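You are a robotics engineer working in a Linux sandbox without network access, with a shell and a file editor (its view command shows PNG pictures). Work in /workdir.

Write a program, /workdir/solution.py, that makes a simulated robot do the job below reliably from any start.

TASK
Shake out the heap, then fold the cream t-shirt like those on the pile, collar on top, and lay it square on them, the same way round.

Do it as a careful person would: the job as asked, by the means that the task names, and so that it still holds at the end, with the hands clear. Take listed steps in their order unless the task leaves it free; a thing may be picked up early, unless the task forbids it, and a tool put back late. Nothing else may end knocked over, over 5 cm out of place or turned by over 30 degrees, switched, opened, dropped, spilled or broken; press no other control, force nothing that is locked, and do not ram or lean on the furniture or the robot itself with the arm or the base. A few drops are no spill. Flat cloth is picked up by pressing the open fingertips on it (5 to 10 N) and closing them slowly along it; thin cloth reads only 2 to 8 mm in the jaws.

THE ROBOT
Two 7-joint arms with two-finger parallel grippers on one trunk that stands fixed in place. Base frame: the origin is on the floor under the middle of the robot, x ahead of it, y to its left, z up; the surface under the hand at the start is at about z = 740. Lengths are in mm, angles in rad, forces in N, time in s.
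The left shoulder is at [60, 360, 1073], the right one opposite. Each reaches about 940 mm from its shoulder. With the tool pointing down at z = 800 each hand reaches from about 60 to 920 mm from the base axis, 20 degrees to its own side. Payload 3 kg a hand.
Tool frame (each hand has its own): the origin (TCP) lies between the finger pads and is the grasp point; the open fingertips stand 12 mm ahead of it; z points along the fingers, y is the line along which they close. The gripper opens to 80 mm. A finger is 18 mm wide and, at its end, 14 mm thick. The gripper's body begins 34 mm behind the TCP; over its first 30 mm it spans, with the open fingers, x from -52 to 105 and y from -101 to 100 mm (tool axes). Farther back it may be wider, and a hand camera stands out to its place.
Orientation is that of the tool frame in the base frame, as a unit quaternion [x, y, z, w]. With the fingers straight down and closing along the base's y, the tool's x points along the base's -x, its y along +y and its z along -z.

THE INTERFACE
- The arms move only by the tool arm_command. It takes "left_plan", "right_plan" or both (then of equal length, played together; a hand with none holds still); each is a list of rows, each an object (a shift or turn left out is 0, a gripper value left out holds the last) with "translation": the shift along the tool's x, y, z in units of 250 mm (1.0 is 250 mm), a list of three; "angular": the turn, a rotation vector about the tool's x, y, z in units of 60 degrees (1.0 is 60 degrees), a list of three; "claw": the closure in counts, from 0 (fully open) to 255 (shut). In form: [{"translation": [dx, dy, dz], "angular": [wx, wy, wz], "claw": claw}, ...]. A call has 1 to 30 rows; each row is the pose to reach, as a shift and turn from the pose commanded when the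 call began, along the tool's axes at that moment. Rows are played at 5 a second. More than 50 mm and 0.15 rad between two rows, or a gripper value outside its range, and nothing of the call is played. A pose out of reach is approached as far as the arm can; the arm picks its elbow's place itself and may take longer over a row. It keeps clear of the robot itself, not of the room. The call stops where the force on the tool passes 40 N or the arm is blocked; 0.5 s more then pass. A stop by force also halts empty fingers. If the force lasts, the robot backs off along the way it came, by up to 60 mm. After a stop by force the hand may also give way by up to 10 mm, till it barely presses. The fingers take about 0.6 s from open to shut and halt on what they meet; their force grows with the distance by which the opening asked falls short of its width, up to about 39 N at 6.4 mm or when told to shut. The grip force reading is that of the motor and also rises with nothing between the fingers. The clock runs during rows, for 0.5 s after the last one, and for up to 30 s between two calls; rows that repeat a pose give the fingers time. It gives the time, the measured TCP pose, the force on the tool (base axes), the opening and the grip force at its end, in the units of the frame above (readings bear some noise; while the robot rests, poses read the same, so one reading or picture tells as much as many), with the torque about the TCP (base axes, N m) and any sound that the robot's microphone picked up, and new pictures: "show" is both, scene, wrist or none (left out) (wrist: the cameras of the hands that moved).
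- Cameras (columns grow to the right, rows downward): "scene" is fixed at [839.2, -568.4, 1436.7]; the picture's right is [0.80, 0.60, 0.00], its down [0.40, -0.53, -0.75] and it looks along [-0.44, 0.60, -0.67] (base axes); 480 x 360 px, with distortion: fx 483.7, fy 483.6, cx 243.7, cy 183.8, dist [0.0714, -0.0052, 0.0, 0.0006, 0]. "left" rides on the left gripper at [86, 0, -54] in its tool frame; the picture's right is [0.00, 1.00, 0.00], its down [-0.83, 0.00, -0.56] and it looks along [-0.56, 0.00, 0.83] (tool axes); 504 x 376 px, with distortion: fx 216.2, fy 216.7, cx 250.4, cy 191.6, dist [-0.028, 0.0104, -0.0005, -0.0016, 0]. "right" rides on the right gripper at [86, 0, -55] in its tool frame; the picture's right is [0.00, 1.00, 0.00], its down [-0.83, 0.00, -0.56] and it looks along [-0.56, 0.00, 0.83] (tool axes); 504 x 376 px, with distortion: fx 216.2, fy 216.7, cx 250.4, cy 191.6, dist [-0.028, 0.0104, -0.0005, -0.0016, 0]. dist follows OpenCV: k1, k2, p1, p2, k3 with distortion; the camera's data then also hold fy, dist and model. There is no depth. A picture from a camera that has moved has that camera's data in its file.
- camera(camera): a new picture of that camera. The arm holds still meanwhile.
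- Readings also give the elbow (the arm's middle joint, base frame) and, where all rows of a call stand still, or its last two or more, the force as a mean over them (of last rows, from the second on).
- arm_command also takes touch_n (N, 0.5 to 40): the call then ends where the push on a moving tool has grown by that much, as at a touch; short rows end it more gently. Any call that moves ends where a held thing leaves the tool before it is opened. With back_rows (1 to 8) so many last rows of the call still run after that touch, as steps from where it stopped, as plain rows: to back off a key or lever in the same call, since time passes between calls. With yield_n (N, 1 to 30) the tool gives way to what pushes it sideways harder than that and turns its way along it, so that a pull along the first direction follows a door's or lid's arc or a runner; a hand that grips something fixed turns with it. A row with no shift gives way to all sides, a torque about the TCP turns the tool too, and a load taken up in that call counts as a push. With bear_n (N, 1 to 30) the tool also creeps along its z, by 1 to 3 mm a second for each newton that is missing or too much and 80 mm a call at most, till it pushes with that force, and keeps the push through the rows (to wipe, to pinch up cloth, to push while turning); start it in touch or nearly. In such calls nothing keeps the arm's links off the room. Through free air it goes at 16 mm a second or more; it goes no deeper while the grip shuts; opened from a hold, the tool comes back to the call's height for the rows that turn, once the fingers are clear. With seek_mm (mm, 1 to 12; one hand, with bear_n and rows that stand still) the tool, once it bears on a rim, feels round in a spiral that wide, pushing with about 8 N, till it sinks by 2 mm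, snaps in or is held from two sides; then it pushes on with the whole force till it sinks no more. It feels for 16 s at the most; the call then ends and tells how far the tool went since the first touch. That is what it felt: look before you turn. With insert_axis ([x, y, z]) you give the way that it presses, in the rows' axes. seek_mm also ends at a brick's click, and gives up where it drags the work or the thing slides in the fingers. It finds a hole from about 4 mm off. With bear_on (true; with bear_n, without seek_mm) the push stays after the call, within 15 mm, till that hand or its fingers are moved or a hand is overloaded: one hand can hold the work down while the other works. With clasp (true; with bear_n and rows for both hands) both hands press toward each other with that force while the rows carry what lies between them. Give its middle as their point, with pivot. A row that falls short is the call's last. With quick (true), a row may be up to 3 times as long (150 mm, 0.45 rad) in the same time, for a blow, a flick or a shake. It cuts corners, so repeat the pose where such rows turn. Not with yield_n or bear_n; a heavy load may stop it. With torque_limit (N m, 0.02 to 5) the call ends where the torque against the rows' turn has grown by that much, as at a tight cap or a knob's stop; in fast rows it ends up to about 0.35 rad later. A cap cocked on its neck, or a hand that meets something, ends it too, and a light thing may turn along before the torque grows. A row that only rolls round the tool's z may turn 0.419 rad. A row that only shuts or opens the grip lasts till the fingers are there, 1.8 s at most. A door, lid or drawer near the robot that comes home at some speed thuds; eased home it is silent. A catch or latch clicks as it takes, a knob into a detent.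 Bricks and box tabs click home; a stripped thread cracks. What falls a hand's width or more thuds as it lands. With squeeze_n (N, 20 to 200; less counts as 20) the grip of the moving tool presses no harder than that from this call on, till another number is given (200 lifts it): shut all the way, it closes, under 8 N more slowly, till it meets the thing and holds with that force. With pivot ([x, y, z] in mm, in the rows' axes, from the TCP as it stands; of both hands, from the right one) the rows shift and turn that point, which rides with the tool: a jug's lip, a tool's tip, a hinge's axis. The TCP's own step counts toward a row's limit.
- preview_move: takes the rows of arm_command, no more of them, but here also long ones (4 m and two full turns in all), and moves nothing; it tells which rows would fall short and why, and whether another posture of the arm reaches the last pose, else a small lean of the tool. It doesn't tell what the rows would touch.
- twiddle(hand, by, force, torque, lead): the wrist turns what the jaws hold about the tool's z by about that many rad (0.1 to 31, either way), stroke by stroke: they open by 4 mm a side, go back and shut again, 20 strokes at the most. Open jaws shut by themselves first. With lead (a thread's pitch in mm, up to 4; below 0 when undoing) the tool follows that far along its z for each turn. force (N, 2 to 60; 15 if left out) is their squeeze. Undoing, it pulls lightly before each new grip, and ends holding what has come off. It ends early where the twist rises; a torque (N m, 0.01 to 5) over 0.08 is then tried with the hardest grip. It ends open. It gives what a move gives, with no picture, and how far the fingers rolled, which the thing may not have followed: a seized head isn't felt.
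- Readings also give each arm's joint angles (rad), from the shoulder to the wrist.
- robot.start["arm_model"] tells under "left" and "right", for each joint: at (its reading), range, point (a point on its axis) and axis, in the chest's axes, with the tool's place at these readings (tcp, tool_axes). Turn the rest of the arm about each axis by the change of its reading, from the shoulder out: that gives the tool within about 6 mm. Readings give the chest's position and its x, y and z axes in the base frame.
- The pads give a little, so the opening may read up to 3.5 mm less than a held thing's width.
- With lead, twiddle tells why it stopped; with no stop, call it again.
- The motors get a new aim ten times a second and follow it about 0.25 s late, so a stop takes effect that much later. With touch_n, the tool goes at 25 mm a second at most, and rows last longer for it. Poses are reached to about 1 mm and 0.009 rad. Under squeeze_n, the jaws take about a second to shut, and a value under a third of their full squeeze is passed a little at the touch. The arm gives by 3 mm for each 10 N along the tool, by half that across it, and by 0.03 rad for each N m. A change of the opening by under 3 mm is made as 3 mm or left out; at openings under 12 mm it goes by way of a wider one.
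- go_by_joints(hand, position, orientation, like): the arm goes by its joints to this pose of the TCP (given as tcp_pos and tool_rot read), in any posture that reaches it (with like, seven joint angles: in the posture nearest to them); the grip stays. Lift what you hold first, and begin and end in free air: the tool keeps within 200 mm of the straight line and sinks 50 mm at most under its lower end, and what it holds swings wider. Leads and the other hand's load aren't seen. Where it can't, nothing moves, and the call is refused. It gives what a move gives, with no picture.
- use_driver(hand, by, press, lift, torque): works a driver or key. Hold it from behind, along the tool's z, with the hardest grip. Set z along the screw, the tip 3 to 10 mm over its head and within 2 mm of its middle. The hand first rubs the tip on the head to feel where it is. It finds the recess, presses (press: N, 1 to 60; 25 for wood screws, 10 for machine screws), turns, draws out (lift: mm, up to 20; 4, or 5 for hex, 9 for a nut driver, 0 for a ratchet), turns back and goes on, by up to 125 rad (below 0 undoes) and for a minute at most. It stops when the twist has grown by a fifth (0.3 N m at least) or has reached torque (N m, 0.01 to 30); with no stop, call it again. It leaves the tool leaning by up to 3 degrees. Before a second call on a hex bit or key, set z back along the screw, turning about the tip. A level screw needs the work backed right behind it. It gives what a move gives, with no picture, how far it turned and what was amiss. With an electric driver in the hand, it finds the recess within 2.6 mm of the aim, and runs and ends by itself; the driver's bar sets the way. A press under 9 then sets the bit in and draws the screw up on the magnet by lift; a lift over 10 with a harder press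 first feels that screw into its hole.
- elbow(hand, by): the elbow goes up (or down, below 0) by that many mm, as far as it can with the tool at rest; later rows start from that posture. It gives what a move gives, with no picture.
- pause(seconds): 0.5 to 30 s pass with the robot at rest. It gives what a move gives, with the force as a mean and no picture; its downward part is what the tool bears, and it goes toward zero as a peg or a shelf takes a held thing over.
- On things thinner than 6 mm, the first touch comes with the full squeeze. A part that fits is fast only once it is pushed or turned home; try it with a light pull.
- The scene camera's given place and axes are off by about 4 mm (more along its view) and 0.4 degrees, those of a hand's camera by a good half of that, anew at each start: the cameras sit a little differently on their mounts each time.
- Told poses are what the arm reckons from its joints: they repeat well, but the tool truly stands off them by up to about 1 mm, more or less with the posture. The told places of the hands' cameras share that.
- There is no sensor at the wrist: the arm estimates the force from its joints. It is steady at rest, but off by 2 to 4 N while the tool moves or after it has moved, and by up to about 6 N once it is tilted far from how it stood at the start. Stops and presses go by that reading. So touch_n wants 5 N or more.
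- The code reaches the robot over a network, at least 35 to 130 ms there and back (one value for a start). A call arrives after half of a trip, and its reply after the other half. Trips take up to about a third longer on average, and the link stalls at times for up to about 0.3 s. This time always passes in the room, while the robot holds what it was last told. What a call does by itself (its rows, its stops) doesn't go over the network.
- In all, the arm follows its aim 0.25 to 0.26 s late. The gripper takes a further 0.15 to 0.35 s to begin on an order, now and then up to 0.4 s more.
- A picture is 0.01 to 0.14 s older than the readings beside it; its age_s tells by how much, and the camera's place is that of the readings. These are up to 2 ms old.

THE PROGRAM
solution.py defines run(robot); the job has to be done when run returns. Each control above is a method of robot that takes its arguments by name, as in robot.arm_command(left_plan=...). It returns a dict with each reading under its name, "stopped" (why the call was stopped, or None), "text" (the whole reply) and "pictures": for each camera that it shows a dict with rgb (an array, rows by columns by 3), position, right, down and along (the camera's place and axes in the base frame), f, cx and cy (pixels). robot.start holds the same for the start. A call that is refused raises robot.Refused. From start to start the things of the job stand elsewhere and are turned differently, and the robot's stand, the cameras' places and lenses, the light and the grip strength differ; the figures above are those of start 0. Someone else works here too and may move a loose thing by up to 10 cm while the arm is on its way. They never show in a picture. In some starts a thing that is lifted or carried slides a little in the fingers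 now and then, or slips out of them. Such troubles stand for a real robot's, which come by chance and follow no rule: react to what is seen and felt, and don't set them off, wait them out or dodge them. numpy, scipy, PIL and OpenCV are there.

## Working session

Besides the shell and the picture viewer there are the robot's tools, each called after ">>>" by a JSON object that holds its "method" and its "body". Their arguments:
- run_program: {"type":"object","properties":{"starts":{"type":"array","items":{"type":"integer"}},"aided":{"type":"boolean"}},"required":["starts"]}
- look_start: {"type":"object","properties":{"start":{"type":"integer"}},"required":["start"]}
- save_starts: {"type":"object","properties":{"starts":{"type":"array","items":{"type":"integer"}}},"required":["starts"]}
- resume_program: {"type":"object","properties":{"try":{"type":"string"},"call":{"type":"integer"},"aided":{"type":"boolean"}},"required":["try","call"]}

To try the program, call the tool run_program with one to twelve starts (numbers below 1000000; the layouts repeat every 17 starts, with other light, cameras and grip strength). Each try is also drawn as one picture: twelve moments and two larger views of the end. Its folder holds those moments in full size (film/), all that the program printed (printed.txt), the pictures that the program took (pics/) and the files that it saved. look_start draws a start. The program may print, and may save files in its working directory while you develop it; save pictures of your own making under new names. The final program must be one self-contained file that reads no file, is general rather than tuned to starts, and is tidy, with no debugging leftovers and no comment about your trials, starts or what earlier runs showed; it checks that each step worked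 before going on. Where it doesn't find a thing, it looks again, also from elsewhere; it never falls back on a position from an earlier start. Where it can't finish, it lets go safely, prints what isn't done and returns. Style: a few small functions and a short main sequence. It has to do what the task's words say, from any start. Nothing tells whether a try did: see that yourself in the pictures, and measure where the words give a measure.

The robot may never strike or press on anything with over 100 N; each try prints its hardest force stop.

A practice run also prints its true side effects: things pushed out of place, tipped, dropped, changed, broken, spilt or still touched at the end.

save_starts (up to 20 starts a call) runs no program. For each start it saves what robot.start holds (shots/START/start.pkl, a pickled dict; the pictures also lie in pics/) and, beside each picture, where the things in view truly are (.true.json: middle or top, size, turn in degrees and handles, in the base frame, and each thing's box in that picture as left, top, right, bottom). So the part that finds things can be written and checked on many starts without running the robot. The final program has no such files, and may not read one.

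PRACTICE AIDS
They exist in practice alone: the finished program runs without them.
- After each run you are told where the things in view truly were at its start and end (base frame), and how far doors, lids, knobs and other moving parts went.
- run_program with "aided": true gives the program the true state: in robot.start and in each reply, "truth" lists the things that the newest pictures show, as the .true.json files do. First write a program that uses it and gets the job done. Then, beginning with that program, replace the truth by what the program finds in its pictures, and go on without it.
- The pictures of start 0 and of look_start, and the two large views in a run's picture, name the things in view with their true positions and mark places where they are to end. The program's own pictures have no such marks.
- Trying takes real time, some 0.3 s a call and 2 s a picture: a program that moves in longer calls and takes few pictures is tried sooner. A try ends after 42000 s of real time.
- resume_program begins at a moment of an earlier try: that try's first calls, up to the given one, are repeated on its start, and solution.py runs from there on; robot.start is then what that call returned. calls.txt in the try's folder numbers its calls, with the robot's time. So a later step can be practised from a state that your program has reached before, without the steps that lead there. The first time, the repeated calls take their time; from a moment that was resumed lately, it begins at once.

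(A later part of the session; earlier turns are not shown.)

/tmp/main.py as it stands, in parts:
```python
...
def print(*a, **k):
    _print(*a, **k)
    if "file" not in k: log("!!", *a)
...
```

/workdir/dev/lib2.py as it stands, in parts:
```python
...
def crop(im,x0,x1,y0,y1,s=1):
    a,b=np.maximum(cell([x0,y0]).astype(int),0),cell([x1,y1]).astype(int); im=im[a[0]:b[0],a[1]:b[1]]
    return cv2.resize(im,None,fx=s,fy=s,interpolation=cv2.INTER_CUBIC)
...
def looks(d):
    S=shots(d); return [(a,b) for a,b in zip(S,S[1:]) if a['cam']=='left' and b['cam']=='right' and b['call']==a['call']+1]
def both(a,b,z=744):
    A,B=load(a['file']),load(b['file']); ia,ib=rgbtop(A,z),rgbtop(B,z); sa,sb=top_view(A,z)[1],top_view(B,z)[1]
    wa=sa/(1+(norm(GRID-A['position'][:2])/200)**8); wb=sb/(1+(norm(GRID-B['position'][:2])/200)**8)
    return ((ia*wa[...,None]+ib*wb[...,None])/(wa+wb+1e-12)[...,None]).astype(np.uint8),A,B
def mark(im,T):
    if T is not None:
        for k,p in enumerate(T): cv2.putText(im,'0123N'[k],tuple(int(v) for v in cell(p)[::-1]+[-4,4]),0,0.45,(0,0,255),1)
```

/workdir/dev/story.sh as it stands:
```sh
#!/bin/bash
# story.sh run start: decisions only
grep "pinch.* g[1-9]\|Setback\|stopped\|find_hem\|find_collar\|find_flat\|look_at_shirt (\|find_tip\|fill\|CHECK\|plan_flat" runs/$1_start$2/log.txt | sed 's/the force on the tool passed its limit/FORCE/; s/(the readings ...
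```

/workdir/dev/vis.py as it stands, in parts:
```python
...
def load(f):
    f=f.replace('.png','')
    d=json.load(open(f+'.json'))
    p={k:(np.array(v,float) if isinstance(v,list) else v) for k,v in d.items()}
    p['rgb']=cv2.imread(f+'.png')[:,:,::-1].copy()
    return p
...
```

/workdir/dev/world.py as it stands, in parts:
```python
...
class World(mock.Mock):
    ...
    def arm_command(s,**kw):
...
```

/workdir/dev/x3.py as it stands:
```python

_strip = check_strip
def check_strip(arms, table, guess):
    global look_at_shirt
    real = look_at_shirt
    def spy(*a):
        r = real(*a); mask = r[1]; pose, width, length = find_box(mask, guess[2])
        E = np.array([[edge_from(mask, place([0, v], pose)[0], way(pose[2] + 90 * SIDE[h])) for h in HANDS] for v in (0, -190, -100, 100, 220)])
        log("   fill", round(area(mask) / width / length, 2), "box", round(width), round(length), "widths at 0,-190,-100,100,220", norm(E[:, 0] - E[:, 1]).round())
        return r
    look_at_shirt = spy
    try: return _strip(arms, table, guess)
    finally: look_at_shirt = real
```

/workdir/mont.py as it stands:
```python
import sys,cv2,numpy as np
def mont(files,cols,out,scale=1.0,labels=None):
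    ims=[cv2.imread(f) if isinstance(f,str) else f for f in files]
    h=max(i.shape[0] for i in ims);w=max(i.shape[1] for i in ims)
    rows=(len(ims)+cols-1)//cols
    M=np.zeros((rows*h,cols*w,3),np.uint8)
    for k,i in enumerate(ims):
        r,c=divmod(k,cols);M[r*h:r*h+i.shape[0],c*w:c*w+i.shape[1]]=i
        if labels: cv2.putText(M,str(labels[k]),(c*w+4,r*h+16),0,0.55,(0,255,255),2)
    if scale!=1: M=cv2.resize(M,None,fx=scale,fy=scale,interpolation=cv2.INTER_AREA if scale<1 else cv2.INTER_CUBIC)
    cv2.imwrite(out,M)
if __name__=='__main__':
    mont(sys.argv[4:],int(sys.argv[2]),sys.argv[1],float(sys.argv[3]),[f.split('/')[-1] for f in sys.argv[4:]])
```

View /tmp/a.png

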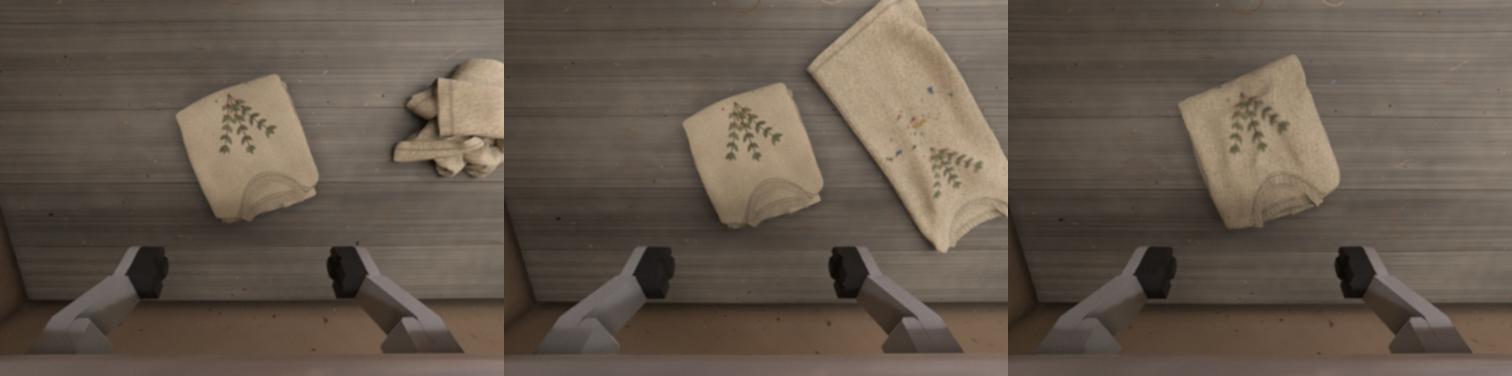

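```bash
cd /workdir; for s in 280 275 277; do echo "=== $s"; grep "survey front" runs/038_start$s/log.txt; bash dev/story.sh 038 $s | cut -c1-250; done
```

```text
=== 280
   * survey front 332.0 left 112.0 pile [ 618.4 -598.8   32.5] shirt [ 626. -321.]

LOOK a27 | hem 21.5 | flat 24.0 | col 12.4 | tip [561.6,-382.0],81.1 |12 [20] T r [563,-379,755] w4.9 g20 f1 
LOOK a42 | hem 17.5 | flat 24.0 | col 6.8 | tip [566.3,-45.2],-64.6 |22 [40] T l [569,-49,755] w11.4 g2 f2  | tip [525.7,-155.6],78.8 |31 [60] T r [527,-152,754] w3.9 g6 f3  |34 [74] taut
LOOK a91 | hem 10.0 | flat 10.5 | col 6.4 | tip [790.3,-25.9],-128.4 | tip [505.8,-307.1],-1.3 |44 [94] T l [785,-29,760] w8.2 g5 f10 r [509,-307,755] w5.1 g5 f3  |47 [107] lay_stretched l [482,-28,1172] w0.0 g10 f1 r [483,-472,1176] w4.1 g20 f1 stop
!! Setback: a hand does not hold the shirt
LOOK a53 | hem 12.4 | flat 9.1 | col 5.9 | tip [384.8,-454.2],13.9 |61 [134] T r [389,-453,755] w5.1 g5 f2 
LOOK a45 | hem 16.9 | flat 24.0 | col 6.4 | tip [537.3,-69.7],-91.4 |72 [157] T l [537,-74,756] w5.4 g8 f8  | tip [520.2,-253.6],113.1 |81 [179] T r [519,-250,755] w4.2 g20 f3 
LOOK a114 | hem 7.2 | flat 11.2 | col 2.4 | tip [438.2,-369.2],37.7 | tip [781.5,-11.0],-118.5 | tip [438.2,-369.2],37.7 |95 [218] T l [436,-366,757] w3.7 g4 f3  | tip [567.1,-224.2],76.6 |105 [243] T r [568,-220,754] w5.6 g4 f1 
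LOOK a139 | hem 3.2 | flat 8.7 | col 4.5
118 [269] spread_by_hem/pinch l [422,-110,755] w3.1 g4 f9 r [434,-404,755] w4.2 g20 f12  | plan [832.0,-214.8,-5.0]
LOOK a164 | hem 4.4 | flat 2.8 | col 5.4
130 [299] spread_by_shoulders/pinch l [787,-101,758] w4.9 g3 f7 r [741,-367,754] w3.2 g20 f6  | plan [832.0,-214.8,-5.0]
LOOK a155 | hem 2.0 | flat 4.7 | col 5.7 | tip [784.2,-78.8],-157.5 |142 [335] T l [781,-78,758] w6.6 g8 f3  | tip [548.4,-189.2],89.4 |150 [355] T r [548,-190,756] w50.7 g1 f4  |151 [358] T r [549,-185,756] w5.3 g13 f7 
LOOK a95 | hem 10.5 | flat 22.4 | col 5.1 | tip [764.8,-11.3],-142.0 | tip [526.6,-331.3],13.6 |164 [387] T l [743,-30,758] w7.8 g5 f3 r [530,-330,755] w3.7 g20 f2  |167 [400] lay_stretched l [482,-24,1175] w0.0 g13 f3 r [483,-478,1174] w3.7 g20 f3 s
!! Setback: a hand does not hold the shirt
LOOK a51 | hem 16.5 | flat 24.0 | col 5.0 | tip [466.1,-486.6],32.6 |182 [430] T r [472,-486,758] w8.0 g7 f17 
LOOK a33 | hem 18.5 | flat 24.0 | col 8.7 | tip [622.5,-140.4],-173.8 |193 [459] T l [620,-141,757] w7.1 g12 f10  | tip [560.1,-163.3],110.1 |201 [478] T r [559,-160,755] w4.9 g7 f3 
LOOK a74 | hem 15.5 | flat 24.0 | col 6.0 | tip [760.8,2.9],-106.4 | tip [573.6,-321.6],13.3 |214 [508] T l [750,-34,759] w9.5 g16 f7 r [578,-320,755] w6.3 g7 f3  |217 [515] lay_stretched l [482,-52,1174] w8.8 g15 f5 r [482,-450,1174] w4.4 g16 f7 tau
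=== 275
   * survey front 286.0 left 150.0 pile [ 476.3 -610.3   -7.6] shirt [ 600. -302.]

LOOK a28 | hem 21.4 | flat 24.0 | col 12.9 | tip [611.5,-395.7],102.1 |12 [20] T r [611,-392,755] w5.4 g4 f1 
LOOK a39 | hem 15.6 | flat 24.0 | col 9.6 | tip [564.9,-30.8],-93.0 |23 [40] T l [565,-35,755] w4.8 g24 f2  | tip [594.2,-176.2],122.3 |31 [59] T r [592,-173,754] w3.8 g21 f3 
LOOK a63 | hem 15.0 | flat 24.0 | col 7.8 | tip [744.4,19.4],-91.5 | tip [552.2,-285.8],2.6 |42 [82] T l [745,9,755] w53.8 g0 f2 r [552,-286,755] w51.4 g1 f1  |43 [85] T l [743,6,755] w4.6 g6 f1 r [556,-286,755] w4.5 g7 f2  |46 [93] lay_stretched l [
LOOK a150 | hem 5.0 | flat 11.3 | col 5.2 | tip [781.3,-411.5],140.1 |58 [118] T r [778,-408,755] w5.8 g7 f4 
LOOK a68 | hem 11.1 | flat 10.2 | col 4.9 | tip [566.4,-21.1],-75.3 | tip [526.6,-189.6],110.1 |78 [161] T r [524,-186,755] w4.6 g10 f1 
LOOK a103 | hem 10.4 | flat 7.4 | col 5.6 | tip [750.6,3.7],-111.1 | tip [515.0,-136.5],-21.6 |91 [188] T l [749,1,755] w5.6 g7 f1 r [519,-138,755] w8.6 g0 f3  |94 [197] lay_stretched l [460,-106,1174] w4.5 g24 f7 r [491,-418,1175] w4.0 g24 f6 taut |
LOOK a139 | hem 5.8 | flat 4.3 | col 6.6
106 [223] spread_by_hem/pinch l [342,-30,756] w4.2 g24 f4 r [329,-270,758] w2.2 g8 f9  | plan [806.0,-178.3,-5.0]
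LOOK a138 | hem 6.5 | flat 3.4 | col 5.7 | tip [348.0,8.7],-59.8 | tip [334.9,-262.8],37.8 |118 [252] T l [350,6,754] w4.3 g24 f2 r [338,-260,756] w3.5 g24 f2  |120 [258] lay_stretched l [461,-102,1174] w4.2 g24 f5 r [492,-422,1174] w3.5 g24 f5 taut 
LOOK a152 | hem 5.2 | flat 1.6 | col 6.1
132 [285] spread_by_hem/pinch l [346,-9,755] w3.5 g24 f8 r [326,-273,758] w3.4 g24 f29  | plan [806.0,-178.3,-5.0]
LOOK a157 | hem 3.7 | flat 3.9 | col 4.1
145 [320] fold_sides/pinch l [348,-57,756] w4.3 g24 f9 r [753,-84,754] w4.0 g24 f8 
LOOK a91 |   fill 0.92 box 203 488 widths at 0,-190,-100,100,220 [199. 198. 199. 198. 174.]
LOOK a91 |   fill 0.92 box 203 487 widths at 0,-190,-100,100,220 [198. 198. 198. 197. 173.]
166 [373] lay_on_pile/pinch l [673,-96,757] w7.8 g6 f10 r [595,-232,756] w7.7 g9 f8 
=== 277
   * survey front 282.0 left 266.0 pile [ 642.1 -552.5  -31. ] shirt [ 620. -168.]

LOOK a28 | hem 21.5 | flat 24.0 | col 12.5 | tip [657.9,-254.8],111.0 |12 [21] T l [655,-252,758] w4.6 g44 f1  | tip [575.6,-44.8],88.6 |20 [42] T r [576,-40,757] w5.5 g8 f11  |23 [51] taut
LOOK a104 | hem 5.3 | flat 24.0 | col 4.7 | tip [716.8,100.3],-97.5 |34 [71] T l [717,96,755] w3.9 g44 f2  | tip [533.3,-58.6],99.2 |42 [89] T r [532,-54,755] w5.3 g9 f5 
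LOOK a140 | hem 2.6 | flat 7.9 | col 4.3
55 [117] spread_by_hem/pinch l [390,-51,755] w3.2 g12 f8 r [450,-344,755] w2.8 g11 f9  | plan [822.0,23.5,15.0]
LOOK a170 | hem 2.0 | flat 2.4 | col 4.4
67 [160] fold_sides/pinch l [749,123,755] w4.4 g11 f8 r [344,-6,755] w4.1 g11 f8 
LOOK a96 |   fill 0.91 box 214 497 widths at 0,-190,-100,100,220 [206. 214. 208. 197. 183.]
LOOK a96 |   fill 0.91 box 214 499 widths at 0,-190,-100,100,220 [205. 213. 207. 197. 184.]
89 [214] lay_on_pile/pinch l [539,77,757] w7.4 g13 f8 r [569,-84,756] w6.2 g10 f9 
```

```bash
cd /workdir; cat dev/looksheet.py; cat dev/lib2.py | head -60; python3 dev/looksheet.py 038 6 280 275 2>&1 | tail -5
```

```text
import sys
exec(open('/workdir/dev/lib2.py').read())
run=sys.argv[1]; cols=int(sys.argv[2]); ims=[];labs=[]
for n in sys.argv[3:]:
    d=f'runs/{run}_start{n}'; L=looks(d)[1:]
    for a,b in L[:cols]:
        im,A,B=both(a,b); mark(im,b['truth']); c=(A['position'][1]+B['position'][1])/2
        y0=max(c-380,-798); ims.append(cv2.resize(crop(im,200,920,y0,y0+760,1),(304,288))); labs.append(f"{n} c{a['call']} "+(a['hist'][-2].split('/')[0] if len(a['hist'])>1 else ''))
    while len(ims)%cols: ims.append(np.zeros((288,304,3),np.uint8)); labs.append('')
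mont(ims,cols,'/tmp/a.png',1,labs)
import sys,time,os,glob,json; sys.path.insert(0,'/workdir/dev'); sys.path.insert(0,'/workdir')
from vis import load, grid as gridlines
from mont import mont
for _f in sorted(glob.glob('/workdir/src/[0-9]_*.py')): exec(compile(open(_f).read(),_f,'exec'))
def cell(p): return np.moveaxis((np.asarray(p,float)[...,:2]-GRID[0,0])/CELL,-1,0)
def rgbtop(pic,z=744):
    im=cv2.remap(pic['rgb'],project(pic,np.dstack([GRID,np.full(GRID.shape[:2],z)])),None,cv2.INTER_CUBIC)
    return np.clip(im[...,::-1]*(200/np.percentile(im,98)),0,255).astype(np.uint8).copy()
def dots(im,P,col,r=1):
    for p in np.reshape(P,(-1,2)): cv2.circle(im,tuple(int(round(v)) for v in cell(p)[::-1]),r,col,-1)
def crop(im,x0,x1,y0,y1,s=1):
    a,b=np.maximum(cell([x0,y0]).astype(int),0),cell([x1,y1]).astype(int); im=im[a[0]:b[0],a[1]:b[1]]
    return cv2.resize(im,None,fx=s,fy=s,interpolation=cv2.INTER_CUBIC)
GP={0:(524,257),1:(424,357),2:(474,657),3:(474,207),4:(424,657),5:(474,307),6:(474,657),7:(424,707),8:(524,157),9:(424,607),10:(424,707),11:(424,557),12:(424,357),13:(424,557),14:(424,557),15:(424,657),16:(424,357)}
PILE={0:(543,-515,-81),1:(477,-438,-108),2:(531,-206,-100),3:(481,-605,-97),4:(580,-185,-93),5:(647,-552,-120),6:(548,-174,-98),7:(482,-125,-111),8:(623,-598,-58),9:(498,-287,-71),10:(598,-57,-69),11:(592,-210,-74),12:(491,-555,-112),13:(419,-190,-108),14:(544,-327,-78),15:(552,-162,-105),16:(498,-436,-104)}
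PILE={k:vec(v[0],v[1],v[2]+90) for k,v in PILE.items()}
CUFF={0:(614,-280),1:(651,-167),2:(675,116),3:(590,-403),4:(608,127),5:(650,-269),6:(600,74),7:(567,160),8:(640,-407),9:(533,13),10:(586,217),11:(558,-58),12:(607,-252),13:(588,25),14:(607,-1),15:(604,137),16:(531,-181)}
def pics(d): return sorted(glob.glob(d+'/pics/*.png'))
import re,ast
def shots(d):
    """(call, camera, file, truth, label of the move before) for each picture of a run"""
    F=[f for f in pics(d) if not os.path.basename(f).startswith('000')]; out=[]; last=''; hist=[]
    for l in open(d+'/log.txt'):
        w=l.split()
        if len(w)>2 and w[1]=='pic':
            m=re.search(r'\[\[.*?\], [\d.]+\]',l); f=F[len(out)]; assert w[2] in f,(l,f)
            out.append(dict(call=int(w[0]),cam=w[2],file=f,truth=np.array(ast.literal_eval(m.group(0))[:5]) if m else None,hist=hist[-6:]))
        elif len(w)>2 and w[1].startswith('[') and w[0].isdigit() and 'unwind' not in w[2]: hist=hist+[w[2]]
    return out
def looks(d):
    S=shots(d); return [(a,b) for a,b in zip(S,S[1:]) if a['cam']=='left' and b['cam']=='right' and b['call']==a['call']+1]
def both(a,b,z=744):
    A,B=load(a['file']),load(b['file']); ia,ib=rgbtop(A,z),rgbtop(B,z); sa,sb=top_view(A,z)[1],top_view(B,z)[1]
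    wa=sa/(1+(norm(GRID-A['position'][:2])/200)**8); wb=sb/(1+(norm(GRID-B['position'][:2])/200)**8)
    return ((ia*wa[...,None]+ib*wb[...,None])/(wa+wb+1e-12)[...,None]).astype(np.uint8),A,B
def mark(im,T):
    if T is not None:
        for k,p in enumerate(T): cv2.putText(im,'0123N'[k],tuple(int(v) for v in cell(p)[::-1]+[-4,4]),0,0.45,(0,0,255),1)
```

```bash
cd /workdir; python3 - <<'E'
exec(open('/workdir/dev/lib2.py').read())
ims=[];labs=[]
for n in (280,275):
    d=f'runs/038_start{n}'; L=looks(d)[1:]
    for a,b in L[:12]:
        im,A,B=both(a,b); mark(im,b['truth'])
        ims.append(cv2.resize(crop(im,240,938,-700,200,1),(315,245))); labs.append(f"{n} c{a['call']} "+(a['hist'][-2].split('/')[0] if len(a['hist'])>1 else ''))
    while len(ims)%6: ims.append(np.zeros((245,315,3),np.uint8)); labs.append('')
mont(ims,6,'/tmp/a.png',1,labs)
E
```

```text
(no output)
```

View /tmp/a.png

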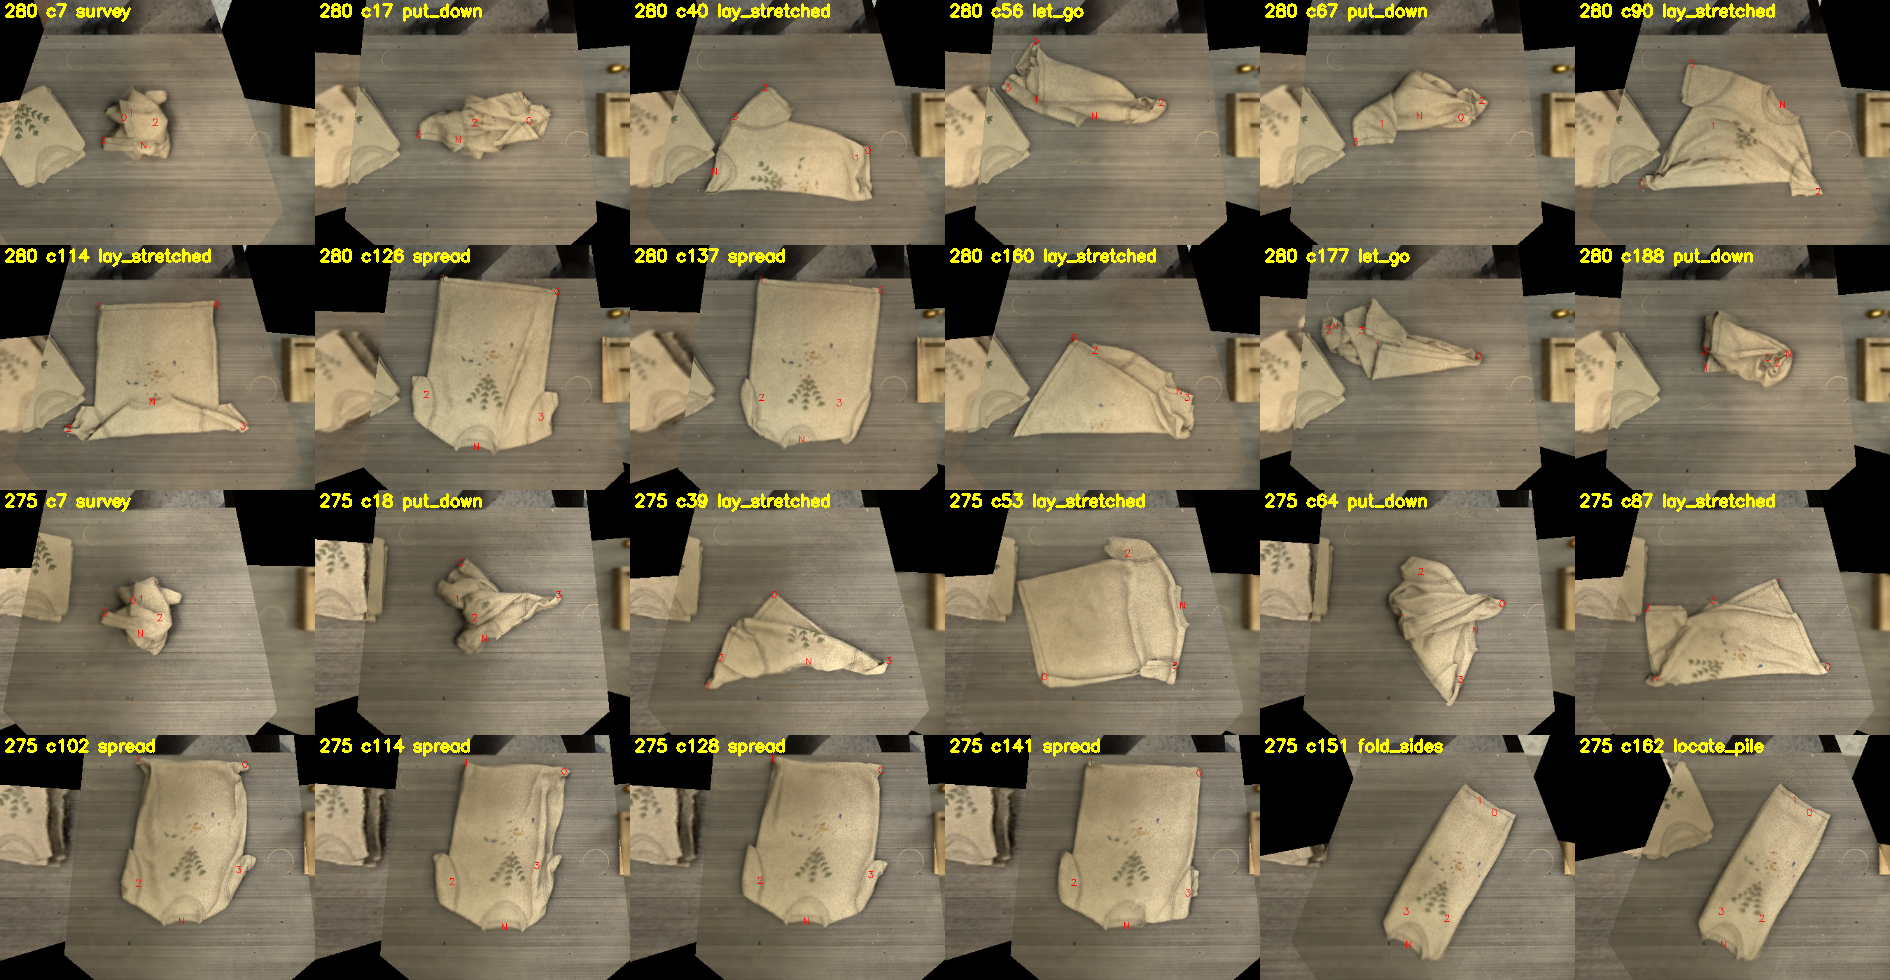

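```bash
cd /workdir; awk '$1>=41 && $1<=48 || $1>=161 && $1<=168 || $1>=211' runs/038_start280/log.txt | grep -v "^ \|^!" | cut -c1-260; cat dev/all.sh; sed -n 1,80p dev/grips.py
```

```text
41 pic right [[669, -21, 742], [690, -53, 746], [490, -315, 744], [573, -402, 741], [728, -462, 754], 781.0]
42 [90] take_tips/pinch l [788, -30, 768] w50.8 g0 f1 r [506, -308, 768] w52.7 g0 f2 
43 [92] take_tips/pinch l [788, -30, 760] w51.0 g0 f6 r [506, -308, 756] w51.7 g0 f2 
44 [94] take_tips/pinch l [785, -29, 760] w8.2 g5 f10 r [509, -307, 755] w5.1 g5 f3 
45 [100] tighten/set_jaws l [784, -29, 760] w8.2 g5 f8 r [509, -307, 755] w4.2 g20 f2 
46 [106] lay_stretched l [481, -55, 1169] w7.0 g3 f4 r [483, -443, 1176] w4.1 g20 f2 
47 [107] lay_stretched l [482, -28, 1172] w0.0 g10 f1 r [483, -472, 1176] w4.1 g20 f1 stopped in row 2 (left hand): the held thing left the tool; the commanded pose is now the measured one
48 [109] release/set_jaws l [481, -28, 1173] w32.0 g0 f1 
161 pic right [[504, -332, 749], [769, -507, 758], [540, -274, 750], [675, -10, 741], [657, -33, 742], 788.0]
162 [383] take_tips/pinch l [744, -26, 767] w52.0 g0 f2 r [527, -332, 768] w53.0 g0 f2 
163 [385] take_tips/pinch l [745, -27, 759] w52.2 g0 f3 r [526, -332, 755] w51.9 g0 f1 
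164 [387] take_tips/pinch l [743, -30, 758] w7.8 g5 f3 r [530, -330, 755] w3.7 g20 f2 
165 [394] tighten/set_jaws l [743, -30, 758] w7.8 g4 f2 r [530, -330, 756] w3.7 g20 f2 
166 [398] lay_stretched l [483, -65, 1173] w7.5 g4 f3 r [483, -436, 1175] w3.7 g20 f2 
167 [400] lay_stretched l [482, -24, 1175] w0.0 g13 f3 r [483, -478, 1174] w3.7 g20 f3 stopped in row 3 (left hand): the held thing left the tool; the commanded pose is now the measured one
168 [401] release/set_jaws l [482, -24, 1176] w32.0 g0 f3 
211 pic right [[759, -503, 743], [576, -317, 742], [720, 10, 752], [582, -267, 769], [704, -67, 773], 799.0]
212 [503] take_tips/pinch l [752, -31, 770] w50.5 g0 f1 r [572, -322, 768] w53.4 g0 f1 
213 [505] take_tips/pinch l [751, -32, 761] w50.5 g0 f5 r [574, -322, 755] w52.4 g0 f2 
214 [508] take_tips/pinch l [750, -34, 759] w9.5 g16 f7 r [578, -320, 755] w6.3 g7 f3 
215 [509] tighten/set_jaws l [751, -34, 759] w9.5 g16 f6 r [578, -320, 756] w4.9 g17 f2 
216 [513] lay_stretched l [482, -85, 1172] w8.8 g15 f1 r [482, -417, 1175] w4.4 g16 f3 
217 [515] lay_stretched l [482, -52, 1174] w8.8 g15 f5 r [482, -450, 1174] w4.4 g16 f7 stopped in row 2 (left hand): the force on the tool changed by as much as was asked; the commanded pose now lies on the row's line, as far a
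218 [517] lay_stretched/shake l [483, -51, 1173] w8.8 g15 f6 r [483, -450, 1174] w4.4 g16 f7 
219 [521] lay_stretched l [762, -70, 776] w8.8 g16 f3 r [763, -432, 777] w4.4 g16 f2 
cd /workdir; cat src/[0-9]_*.py dev/wrap.py $1 > /tmp/main.py; sed 's#"log.txt"#"log2.txt"#' /tmp/main.py > /tmp/main2.py
(python3 dev/world.py /tmp/main.py 0 1 2 3 4 5 6 7 8 > /tmp/o1 2>&1 & python3 dev/world.py /tmp/main2.py 9 10 11 12 13 14 15 16 > /tmp/o2 2>&1; wait); cat /tmp/o1 /tmp/o2 | cut -c1-170 | head -${LINES_MAX:-70}
import re,glob,sys,collections
rows=[]
for f in sum((sorted(glob.glob(f'runs/{r}_start*/log.txt')) for r in sys.argv[1:]),[]):
    cur={}
    for l in open(f):
        w=l.split()
        if len(w)<3 or not w[0].isdigit() or not w[1].startswith('['): continue
        for h,wd,g in re.findall(r' ([lr]) \[.*?\] w([\d.]+) g(\d+)',l):
            wd=float(wd); g=int(g)
            if 'pinch' in w[2]:
                if wd<20 and wd>1: cur[h]=[f.split('/')[1],w[0],w[2].split('/')[0],h,[(wd,g)]]; rows.append(cur[h])
                else: cur.pop(h,None)
            elif h in cur:
                if wd>20: cur.pop(h)
                else:
                    cur[h][4].append((wd,g))
                    if wd<1: cur.pop(h)
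C=collections.Counter()
for r in rows:
    if len(r[4])<2: continue
    lost=r[4][-1][0]<1; G=[g for w,g in r[4][1:] if w>1] or [-1]
    k=(r[2][:10],min(G[-1]//8*8,32)); C[k+(lost,)]+=1
    if lost or G[-1]<8: print(*r[:4],r[4])
for k in sorted({k[:2] for k in C}): print(k,'kept',C[k+(False,)],'lost',C[k+(True,)])
```

```bash
cd /workdir; grep -l "squeeze_n" -r dev/*.py dev/src_v* src 2>/dev/null; grep -l "squeeze" runs/*/calls.txt 2>/dev/null | head; cat dev/x4.py; echo ------; cat dev/x5.py; python3 dev/grips.py 038
```

```text
CLOCK_LIMIT = 480
_stack, _forced = check_stack, []
def check_stack(arms, table):
    _stack(arms, table)
    home = table.pile if table.pile_home is None else table.pile_home
    if not _forced and min(norm(home[:2] - p) for p in (vec(543, -515), vec(498, -287))) < 25:
        _forced.append(1); raise Setback("forced by the harness")
------

_pl = Arms.play; _seen = {}
def _prox(h, row):
    w = row[:3] - ARM_BASE[h] - 210 * rotation(row[3:6]).apply([0, 0, 1]); return np.hypot(norm(w[:2]) - 8, w[2] - 317)
def _play(self, paths, *a, **k):
    for h, rows in paths.items():
        P = [_prox(h, r) for r in rows]; i = int(np.argmin(P))
        if P[i] < 383 and h == "right": _print("elbow", h, [f for f in _stackf() if f not in ("_play", "play", "go", "_stackf", "pictures")][0], round(P[i]), rows[i][:6].round())
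    return _pl(self, paths, *a, **k)
Arms.play = _play
038_start272 33 spread_by_hem r [(3.9, 8), (3.6, 8), (3.6, 8), (3.6, 7)]
038_start274 58 lay_on_pile l [(7.0, 8), (6.7, 7), (6.7, 7)]
038_start274 58 lay_on_pile r [(8.1, 7), (7.0, 4), (7.0, 4)]
038_start275 106 spread_by_hem r [(2.2, 8), (2.2, 8), (2.4, 8), (2.2, 7)]
038_start275 166 lay_on_pile l [(7.8, 6), (7.4, 4), (7.4, 4)]
038_start277 55 spread_by_hem r [(2.8, 11), (2.3, 8), (2.3, 8), (2.1, 7)]
038_start279 47 spread_by_hem l [(3.2, 7), (2.9, 7), (2.9, 7), (2.9, 7)]
038_start279 71 lay_on_pile l [(7.2, 7), (7.0, 6), (7.0, 6)]
038_start279 71 lay_on_pile r [(7.5, 6), (7.0, 6), (7.0, 6)]
038_start280 31 take_tips r [(3.9, 6), (3.9, 6), (3.9, 7), (3.7, 6), (3.7, 6), (3.7, 6)]
038_start280 44 take_tips l [(8.2, 5), (8.2, 5), (7.0, 3), (0.0, 10)]
038_start280 118 spread_by_hem l [(3.1, 4), (2.7, 3), (2.7, 3), (2.7, 3)]
038_start280 130 spread_by_shoulders l [(4.9, 3), (4.8, 3), (4.8, 3), (4.8, 2)]
038_start280 164 take_tips l [(7.8, 5), (7.8, 4), (7.5, 4), (0.0, 13)]
038_start280 182 take_tips r [(8.0, 7), (8.2, 6), (6.5, 3)]
038_start281 45 fold_sides r [(3.8, 8), (3.8, 8), (3.8, 7)]
038_start281 57 lay_on_pile r [(6.6, 7), (6.3, 6), (6.3, 6)]
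038_start283 68 spread_by_hem r [(3.2, 7), (2.9, 6), (2.9, 6), (2.9, 6)]
038_start285 34 spread_by_hem l [(2.5, 6), (2.3, 6), (2.3, 6), (2.3, 6)]
038_start285 34 spread_by_hem r [(2.7, 6), (2.3, 5), (2.3, 5), (2.3, 5)]
038_start287 35 spread_by_hem l [(3.5, 5), (3.6, 5), (3.6, 5), (3.5, 5)]
038_start287 35 spread_by_hem r [(2.3, 3), (2.2, 3), (2.2, 3), (2.2, 2)]
038_start287 60 lay_on_pile r [(7.3, 8), (6.8, 6), (6.8, 6)]
('fold_sides', 0) kept 1 lost 0
('fold_sides', 8) kept 9 lost 0
('fold_sides', 24) kept 7 lost 0
('fold_sides', 32) kept 5 lost 0
('lay_on_pil', 0) kept 7 lost 0
('lay_on_pil', 8) kept 15 lost 0
('spread_by_', 0) kept 11 lost 0
('spread_by_', 8) kept 11 lost 0
('spread_by_', 16) kept 2 lost 0
('spread_by_', 24) kept 4 lost 0
('take_tips', 0) kept 2 lost 2
('take_tips', 8) kept 3 lost 0
('take_tips', 16) kept 17 lost 0
('take_tips', 24) kept 21 lost 0
('take_tips', 32) kept 16 lost 0
```

```bash
cd /workdir; ls runs | tr '\n' ' '; sed -n 44,56p runs/038_start280/calls.txt | cut -c1-200; cat dev/mkres.py
```

```text
002_start1 003_start0 004_start11 004_start14 004_start6 004_start9 005_start11 005_start13 005_start14 005_start15 005_start2 005_start4 005_start6 005_start9 008_start14 008_start16 008_start18 008_start31 008_start48 008_start50 008_start52 008_start65 008_start82 008_start84 008_start86 008_start99 009_start14 009_start31 010_start14 011_start31 013_start14 013_start201 013_start48 013_start65 013_start82 014_start133 014_start14 014_start82 015_start116 015_start133 015_start14 015_start150 015_start167 015_start184 015_start201 015_start31 015_start48 015_start65 015_start82 015_start99 017_start116 017_start133 017_start14 017_start150 017_start21 017_start31 017_start38 017_start4 017_start48 017_start65 017_start82 017_start99 018_start0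 018_start1 018_start10 018_start11 018_start12 018_start16 018_start2 018_start3 018_start5 018_start7 018_start8 018_start9 019_start0 019_start10 019_start11 019_start13 019_start14 019_start15 019_start2 019_start3 019_start4 019_start6 019_start7 019_start9 020_start12 020_start15 020_start16 020_start18 020_start21 020_start31 020_start38 020_start48 020_start5 020_start6 020_start65 020_start8 021_start170 021_start171 021_start172 021_start173 021_start175 021_start177 021_start178 021_start179 021_start180 021_start183 021_start184 021_start186 022_start172 023_start170 023_start171 023_start172 023_start173 023_start175 023_start177 023_start178 023_start179 023_start180 023_start183 023_start184 023_start186 024_start172 024_start177 025_start204 025_start205 025_start206 025_start207 025_start209 025_start211 025_start212 025_start214 025_start216 025_start217 025_start218 025_start220 026_start221 026_start222 026_start223 026_start224 026_start225 026_start226 026_start227 026_start228 026_start229 026_start231 026_start233 026_start237 027_start238 027_start240 027_start241 027_start243 027_start245 027_start246 027_start247 027_start248 027_start250 027_start251 027_start252 027_start253 028_start243 028_start247 028_start252 029_start8 030_start255 030_start256 030_start257 030_start258 030_start259 030_start260 030_start261 030_start264 030_start266 030_start268 030_start269 030_start271 031_start255 032_start10 032_start255 032_start4 033_start258 034_start258 035_start268 036_start264 037_start264 038_start272 038_start274 038_start275 038_start277 038_start279 038_start280 038_start281 038_start282 038_start283 038_start285 038_start287 038_start288 44 94.4 s arm_command
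45 100.4 s arm_command
46 105.7 s arm_command
47 107.3 s arm_command
48 109.1 s arm_command
49 110.5 s arm_command
50 115.5 s arm_command
51 116.5 s arm_command
52 117.9 s arm_command
53 118.9 s arm_command
54 120.3 s arm_command
55 123.1 s arm_command
56 123.2 s camera
"""mkres.py RUN START CALL LIMIT: solution.py that goes on after a lay_stretched of that try; CALL is the number of the left picture of the look"""
import sys,re,ast,os
run,n,call,limit=sys.argv[1:5]
L=open(f'runs/{run}_start{n}/log.txt').read().split('\n'); j=[a for a,l in enumerate(L) if l.startswith(f"{call} pic")][0]
s=[l for l in L if '* survey' in l][0]; m=re.search(r'front ([\d.]+) left ([\d.]+) pile \[(.*?)\]',s)
pile=[float(v) for v in m[3].split()]
plan=ast.literal_eval([l for l in L[:j] if 'plan_stretch' in l][-1].split('plan_stretch')[1].strip())
print([l[:80] for l in L[j-4:j]])
os.system('cat src/[0-9]_*.py dev/wrap.py dev/x3.py > solution.py')
open('solution.py','a').write(f'''
CLOCK_LIMIT = {limit}
def survey(arms):
    table = Table({m[1]}, {m[2]}, np.array({pile}), vec(0, 0))
    shirt, *ends = place([[0, 150], [245, 0], [90, 400]], np.array({plan})); table.expect(shirt, ends[0], ends); table.openings = 1
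    return table
def plan_fold(*a): raise _TimeUp
''')
```

```bash
cd /workdir; cat > solution.py <<'E'
def run(robot):
    def show(tag, r):
        print(tag, round(r["clock"], 1), [(round(r[h + "_width"], 1), round(r[h + "_finger_force"], 1)) for h in ("left", "right")], r.get("stopped"))
    show("start", robot.start)
    def go(tag, claws, **k):
        rows = [{"translation": [0, 0, 0], "angular": [0, 0, 0], "claw": c} for c in claws]
        try:
            show(tag, robot.arm_command(left_plan=rows, right_plan=rows, **k))
        except robot.Refused as e:
            print(tag, "refused", e)
    go("sq30 shut", [255, 255], squeeze_n=30)
    go("sq30 wiggle", [250, 255, 255], squeeze_n=30)
    go("rest", [255, 255, 255])
    go("sq200", [255, 255], squeeze_n=200)
    go("claw240", [240, 240])
    go("claw255", [255, 255])
    go("claw215", [215, 215])
    go("claw255 sq60", [255, 255, 255], squeeze_n=60)
E
```

```text
(no output)
```

>>> {"method": "resume_program", "body": {"try": "038_start280", "call": 44, "aided": true}}

```text
start 280: the program ran to its end; ended at 124 s after 8 calls; force stops 0; side effects: smock is still touched; picture: runs/039_start280/film.png
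truly, at the start (base frame, mm): cream t-shirt middle [591.0, -298.0, 773.0], its own corners (two of the hem, then the upper outer ends) [[575.0, -347.0, 775.0], [561.0, -327.0, 741.0], [589.0, -257.0, 741.0], [640.0, -407.0, 751.0]], the middle of its top edge [654.0, -291.0, 742.0], 17% lying open; small green olive panel middle [524.0, 157.0, 800.0], turned -90.0 degrees; small blue lily panel middle [594.0, 185.0, 800.0], turned -90.0 degrees; brass finial nut middle [434.0, 160.0, 754.0], turned 90.0 degrees; folded cream t-shirt middle [623.0, -598.0, 771.0], turned -58.0 degrees; small red jug panel middle [664.0, 213.0, 800.0], turned -90.0 degrees; folded cream t-shirt middle [628.0, -589.0, 750.0], turned -61.0 degrees; brass finial nut middle [434.0, 225.0, 754.0], turned 90.0 degrees
truly, at the end (base frame, mm): cream t-shirt middle [688.0, -243.0, 747.0], its own corners (two of the hem, then the upper outer ends) [[669.0, -12.0, 742.0], [692.0, -43.0, 746.0], [492.0, -308.0, 750.0], [572.0, -393.0, 741.0]], the middle of its top edge [726.0, -455.0, 754.0], 50% lying open; small red jug panel middle [664.0, 213.0, 800.0], turned -90.0 degrees; small blue lily panel middle [594.0, 185.0, 800.0], turned -90.0 degrees; folded cream t-shirt middle [628.0, -589.0, 750.0], turned -61.0 degrees; folded cream t-shirt middle [623.0, -598.0, 771.0], turned -58.0 degrees; small green olive panel middle [524.0, 157.0, 800.0], turned -90.0 degrees; brass finial nut middle [434.0, 160.0, 754.0], turned 90.0 degrees; brass finial nut middle [434.0, 225.0, 754.0], turned 90.0 degrees
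start 94.4 [(8.2, 5.5), (5.1, 4.8)] None
sq30 shut 95.4 [(8.2, 5.5), (5.1, 5.6)] None
sq30 wiggle 106.2 [(8.2, 4.8), (4.2, 20.3)] None
rest 107.4 [(8.2, 5.2), (4.2, 19.8)] None
sq200 108.5 [(8.2, 5.6), (4.2, 20.7)] None
claw240 110.9 [(6.1, 13.9), (5.8, 2.7)] None
claw255 116.7 [(6.1, 14.2), (5.8, 2.9)] None
claw215 118.1 [(12.2, 0.2), (12.6, 0.0)] None
claw255 sq60 124.1 [(6.6, 8.6), (5.3, 4.8)] None
```

```bash
cd /workdir; cat > solution.py <<'E'
def run(robot):
    last = [robot.start]
    def show(tag, r):
        last[0] = r
        print(tag, round(r["clock"], 1), [(round(r[h + "_width"], 1), round(r[h + "_finger_force"], 1)) for h in ("left", "right")], r.get("stopped"))
    show("start", robot.start)
    def go(tag, hand, openings, z=-0.004):
        rows = [{"translation": [0, 0, z], "angular": [0, 0, 0], "claw": round(255 * (1 - o / 80))} for o in openings]
        show(tag, robot.arm_command(**{hand + "_plan": rows}))
    for k in range(2):
        for h in ("left", "right"):
            go(h, h, [max(last[0][h + "_width"] - 3.5, 1.6), 0, 0])
    for h in ("left", "right"):
        go(h + " lift", h, [0, 0], -0.15)
E
```

```text
(no output)
```

>>> {"method": "resume_program", "body": {"try": "038_start280", "call": 44, "aided": true}}

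```text
start 280: the program ran to its end; ended at 102 s after 6 calls; force stops 0; side effects: smock is still touched; picture: runs/040_start280/film.png
truly, at the start (base frame, mm): cream t-shirt middle [591.0, -298.0, 773.0], its own corners (two of the hem, then the upper outer ends) [[575.0, -347.0, 775.0], [561.0, -327.0, 741.0], [589.0, -257.0, 741.0], [640.0, -407.0, 751.0]], the middle of its top edge [654.0, -291.0, 742.0], 17% lying open; small green olive panel middle [524.0, 157.0, 800.0], turned -90.0 degrees; small blue lily panel middle [594.0, 185.0, 800.0], turned -90.0 degrees; brass finial nut middle [434.0, 160.0, 754.0], turned 90.0 degrees; folded cream t-shirt middle [623.0, -598.0, 771.0], turned -58.0 degrees; small red jug panel middle [664.0, 213.0, 800.0], turned -90.0 degrees; folded cream t-shirt middle [628.0, -589.0, 750.0], turned -61.0 degrees; brass finial nut middle [434.0, 225.0, 754.0], turned 90.0 degrees
truly, at the end (base frame, mm): cream t-shirt middle [686.0, -239.0, 753.0], its own corners (two of the hem, then the upper outer ends) [[665.0, -11.0, 742.0], [688.0, -42.0, 746.0], [491.0, -307.0, 788.0], [573.0, -389.0, 741.0]], the middle of its top edge [728.0, -450.0, 754.0], 49% lying open; small blue lily panel middle [594.0, 185.0, 800.0], turned -90.0 degrees; small green olive panel middle [524.0, 157.0, 800.0], turned -90.0 degrees; folded cream t-shirt middle [628.0, -589.0, 750.0], turned -61.0 degrees; folded cream t-shirt middle [623.0, -598.0, 771.0], turned -58.0 degrees; brass finial nut middle [434.0, 160.0, 754.0], turned 90.0 degrees; brass finial nut middle [434.0, 225.0, 754.0], turned 90.0 degrees
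start 94.4 [(8.2, 5.5), (5.1, 4.8)] None
left 95.8 [(6.6, 12.4), (5.1, 5.3)] None
right 97.0 [(6.6, 12.2), (4.2, 20.3)] None
left 98.2 [(6.5, 11.6), (4.2, 19.6)] None
right 100.0 [(6.5, 12.0), (4.2, 20.1)] None
left lift 101.0 [(6.3, 11.0), (4.2, 20.3)] None
right lift 102.0 [(6.3, 11.7), (4.2, 20.2)] None
```

```bash
cd /workdir; cat dev/sizes.py; python3 dev/sizes.py 038 030; ls runs/038_start282; cat runs/038_start282/printed.txt | cut -c1-1500; python3 -c "
import json,glob
f=sorted(glob.glob('shots/*/pics/*right*.true.json'))[0]; print(f)
for t in json.load(open(f)) if isinstance(json.load(open(f)),list) else json.load(open(f)).get('things',[]): print(t)
" | cut -c1-700
```

```text
import sys
exec(open('/workdir/dev/lib2.py').read())
for run in sys.argv[1:]:
  for d in sorted(glob.glob(f'runs/{run}_start*')):
    L=open(d+'/log.txt').read().split('\n'); ls=[l for l in L if "'outline'" in l and '771.0]' in l or "'outline'" in l and '770.0]' in l]
    if not ls: continue
    l=ls[-1]; o=np.array(ast.literal_eval(re.search(r"'outline', (\[\[.*?\]\])",l).group(1))); m=re.search(r"\(\[([-\d.]+), ([-\d.]+), 7[67]\d.0\], ([-\d.]+)\)",l); pile=np.array(list(map(float,m.groups())))
    u,v=local(o[:,:2],pile); k=np.argsort(v); top,bot=k[:2],k[2:]
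    N=np.array(ast.literal_eval(re.search(r'\[\[.*?\], [\d.]+\]',l).group(0))[4]); nu,nv=local(N[:2],pile)
    fill=[x for x in L if 'fill' in x][-1:]; box=[x for x in L[L.index(l):] if 'find_box' in x][:1]
    print(d[5:],'collar end',np.sort(u[top]).round().astype(int),int(np.ptp(u[top])),'fold end',np.sort(u[bot]).round().astype(int),int(np.ptp(u[bot])),'v',int(v[top].mean()),int(v[bot].mean()),'neck',int(nu),int(nv),'|',re.sub(r'widths at [-\d,]*','',fill[0][3:]) if fill else '','|',box[0][box[0].index(']')+2:] if box else '')
038_start272 collar end [-107   99] 206 fold end [-99  95] 194 v -94 114 neck 0 -111 | fill 0.94 box 196 490  [189. 189. 194. 192. 186.] |  212.0, 234.3)
038_start274 collar end [-106  103] 208 fold end [-90  93] 182 v -103 113 neck 3 -116 | fill 0.95 box 194 488  [189. 191. 186. 188. 186.] |  211.9, 234.8)
038_start275 collar end [-119   95] 213 fold end [-103   97] 199 v -90 110 neck -13 -110 | fill 0.92 box 203 487  [198. 198. 198. 197. 173.] |  216.3, 232.1)
038_start277 collar end [-113  122] 235 fold end [-95 108] 202 v -93 112 neck 12 -110 | fill 0.91 box 214 499  [205. 213. 207. 197. 184.] |  236.1, 239.1)
038_start279 collar end [-102   94] 196 fold end [-96 103] 199 v -108 111 neck -7 -114 | fill 0.95 box 200 496  [199. 197. 195. 197. 193.] |  214.9, 239.8)
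038_start281 collar end [-119   81] 200 fold end [-93  91] 184 v -101 115 neck 1 -112 | fill 0.93 box 203 491  [190. 188. 190. 193. 202.] |  225.8, 239.5)
038_start282 collar end [-96 125] 220 fold end [-83 112] 194 v -77 138 neck 18 -92 | fill 0.93 box 204 485  [196. 202. 199. 189. 200.] |  222.4, 237.0)
038_start283 collar end [-101  108] 208 fold end [-89 105] 194 v -102 112 neck -1 -119 | fill 0.95 box 204 492  [200. 200. 200. 201. 197.] |  218.7, 233.4)
038_start285 collar end [-124   87] 211 fold end [-103   92] 195 v -98 116 neck -14 -111 | fill 0.91 box 203 507  [197. 201. 198. 186. 179.] |  218.6, 232.2)
038_start287 collar end [-88  99] 186 fold end [-99  99] 197 v -114 112 neck 19 -118 | fill 0.95 box 203 498  [201. 199. 199. 201. 191.] |  218.6, 247.3)
038_start288 collar end [-120  109] 228 fold end [-91  99] 190 v -95 113 neck 0 -112 | fill 0.92 box 200 492  [193. 193. 193. 189. 190.] |  222.1, 234.8)
030_start255 collar end [-119  102] 220 fold end [-103   87] 190 v -94 117 neck -22 -105 | fill 0.92 box 202 488  [192. 196. 189. 189. 188.] |  211.1, 233.4)
030_start256 collar end [-103  111] 213 fold end [-95 105] 199 v -100 110 neck 10 -116 | fill 0.93 box 201 495  [197. 194. 194. 192. 190.] |  216.3, 234.8)
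030_start257 collar end [-109   93] 202 fold end [-91 107] 197 v -103 111 neck 1 -117 | fill 0.94 box 202 493  [201. 193. 198. 197. 196.] |  223.2, 235.2)
030_start259 collar end [-115  115] 230 fold end [-97  81] 177 v -93 115 neck 13 -119 | fill 0.94 box 196 498  [193. 192. 189. 187. 189.] |  222.0, 238.0)
030_start260 collar end [-116  110] 226 fold end [-112   95] 207 v -102 107 neck 0 -119 | fill 0.93 box 205 496  [203. 196. 201. 199. 188.] |  224.4, 242.2)
030_start261 collar end [-110  103] 212 fold end [-93  95] 188 v -106 111 neck 19 -122 | fill 0.95 box 195 497  [192. 193. 193. 193. 187.] |  227.6, 241.4)
030_start268 collar end [-115   89] 204 fold end [-101   89] 190 v -99 116 neck -13 -109 | fill 0.94 box 202 504  [196. 197. 194. 197. 202.] |  217.9, 234.9)
030_start269 collar end [-106   84] 190 fold end [-98  99] 197 v -102 115 neck 3 -107 | fill 0.92 box 206 506  [203. 205. 202. 197. 192.] |  211.6, 237.4)
calls.txt
film
film.png
log.txt
pics
printed.txt
solution.py
The shirt lies folded on the pile.
shots/0/pics/000_right.true.json
{'name': 'cream t-shirt', 'centre': [598.0, -161.0, 773.0], 'corners': [[513.0, -218.0, 776.0], [637.0, -287.0, 752.0], [715.0, -121.0, 742.0], [538.0, -62.0, 749.0]], 'top_z': 831.0, 'own_corners': [[569.0, -204.0, 775.0], [561.0, -180.0, 741.0], [608.0, -122.0, 741.0], [614.0, -280.0, 751.0]], 'lies_open': 0.17, 'neck': [661.0, -173.0, 742.0], 'box': [284, 128, 411, 223]}
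{'name': 'small blue lily panel', 'centre': [594.0, 285.0, 800.0], 'size': [54.0, 10.0, 108.0], 'yaw': -90.0, 'tilt': 0, 'foot_top_z': [746.0, 854.0]}
{'name': 'small green olive panel', 'centre': [524.0, 257.0, 800.0], 'size': [54.0, 10.0, 108.0], 'yaw': -90.0, 'tilt': 0, 'foot_top_z': [746.0, 854.0]}
{'name': 'small red jug panel', 'centre': [664.0, 313.0, 800.0], 'size': [54.0, 10.0, 108.0], 'yaw': -90.0, 'tilt': 0, 'foot_top_z': [746.0, 854.0]}
{'name': 'folded cream t-shirt', 'centre': [543.0, -515.0, 771.0], 'size': [215.0, 244.0, 21.0], 'yaw': -81.0, 'tilt': 0, 'foot_top_z': [761.0, 781.0], 'box': [74, 83, 229, 212]}
{'name': 'folded cream t-shirt', 'centre': [555.0, -504.0, 750.0], 'size': [215.0, 244.0, 21.0], 'yaw': -84.0, 'tilt': 0, 'foot_top_z': [738.0, 762.0], 'box': [195, 86, 232, 201]}
{'name': 'brass finial nut', 'centre': [434.0, 260.0, 754.0], 'size': [26.0, 26.0, 28.0], 'yaw': 90.0, 'tilt': 0, 'foot_top_z': [740.0, 768.0]}
{'name': 'brass finial nut', 'centre': [434.0, 325.0, 754.0], 'size': [26.0, 26.0, 28.0], 'yaw': 90.0, 'tilt': 0, 'foot_top_z': [740.0, 768.0]}
```

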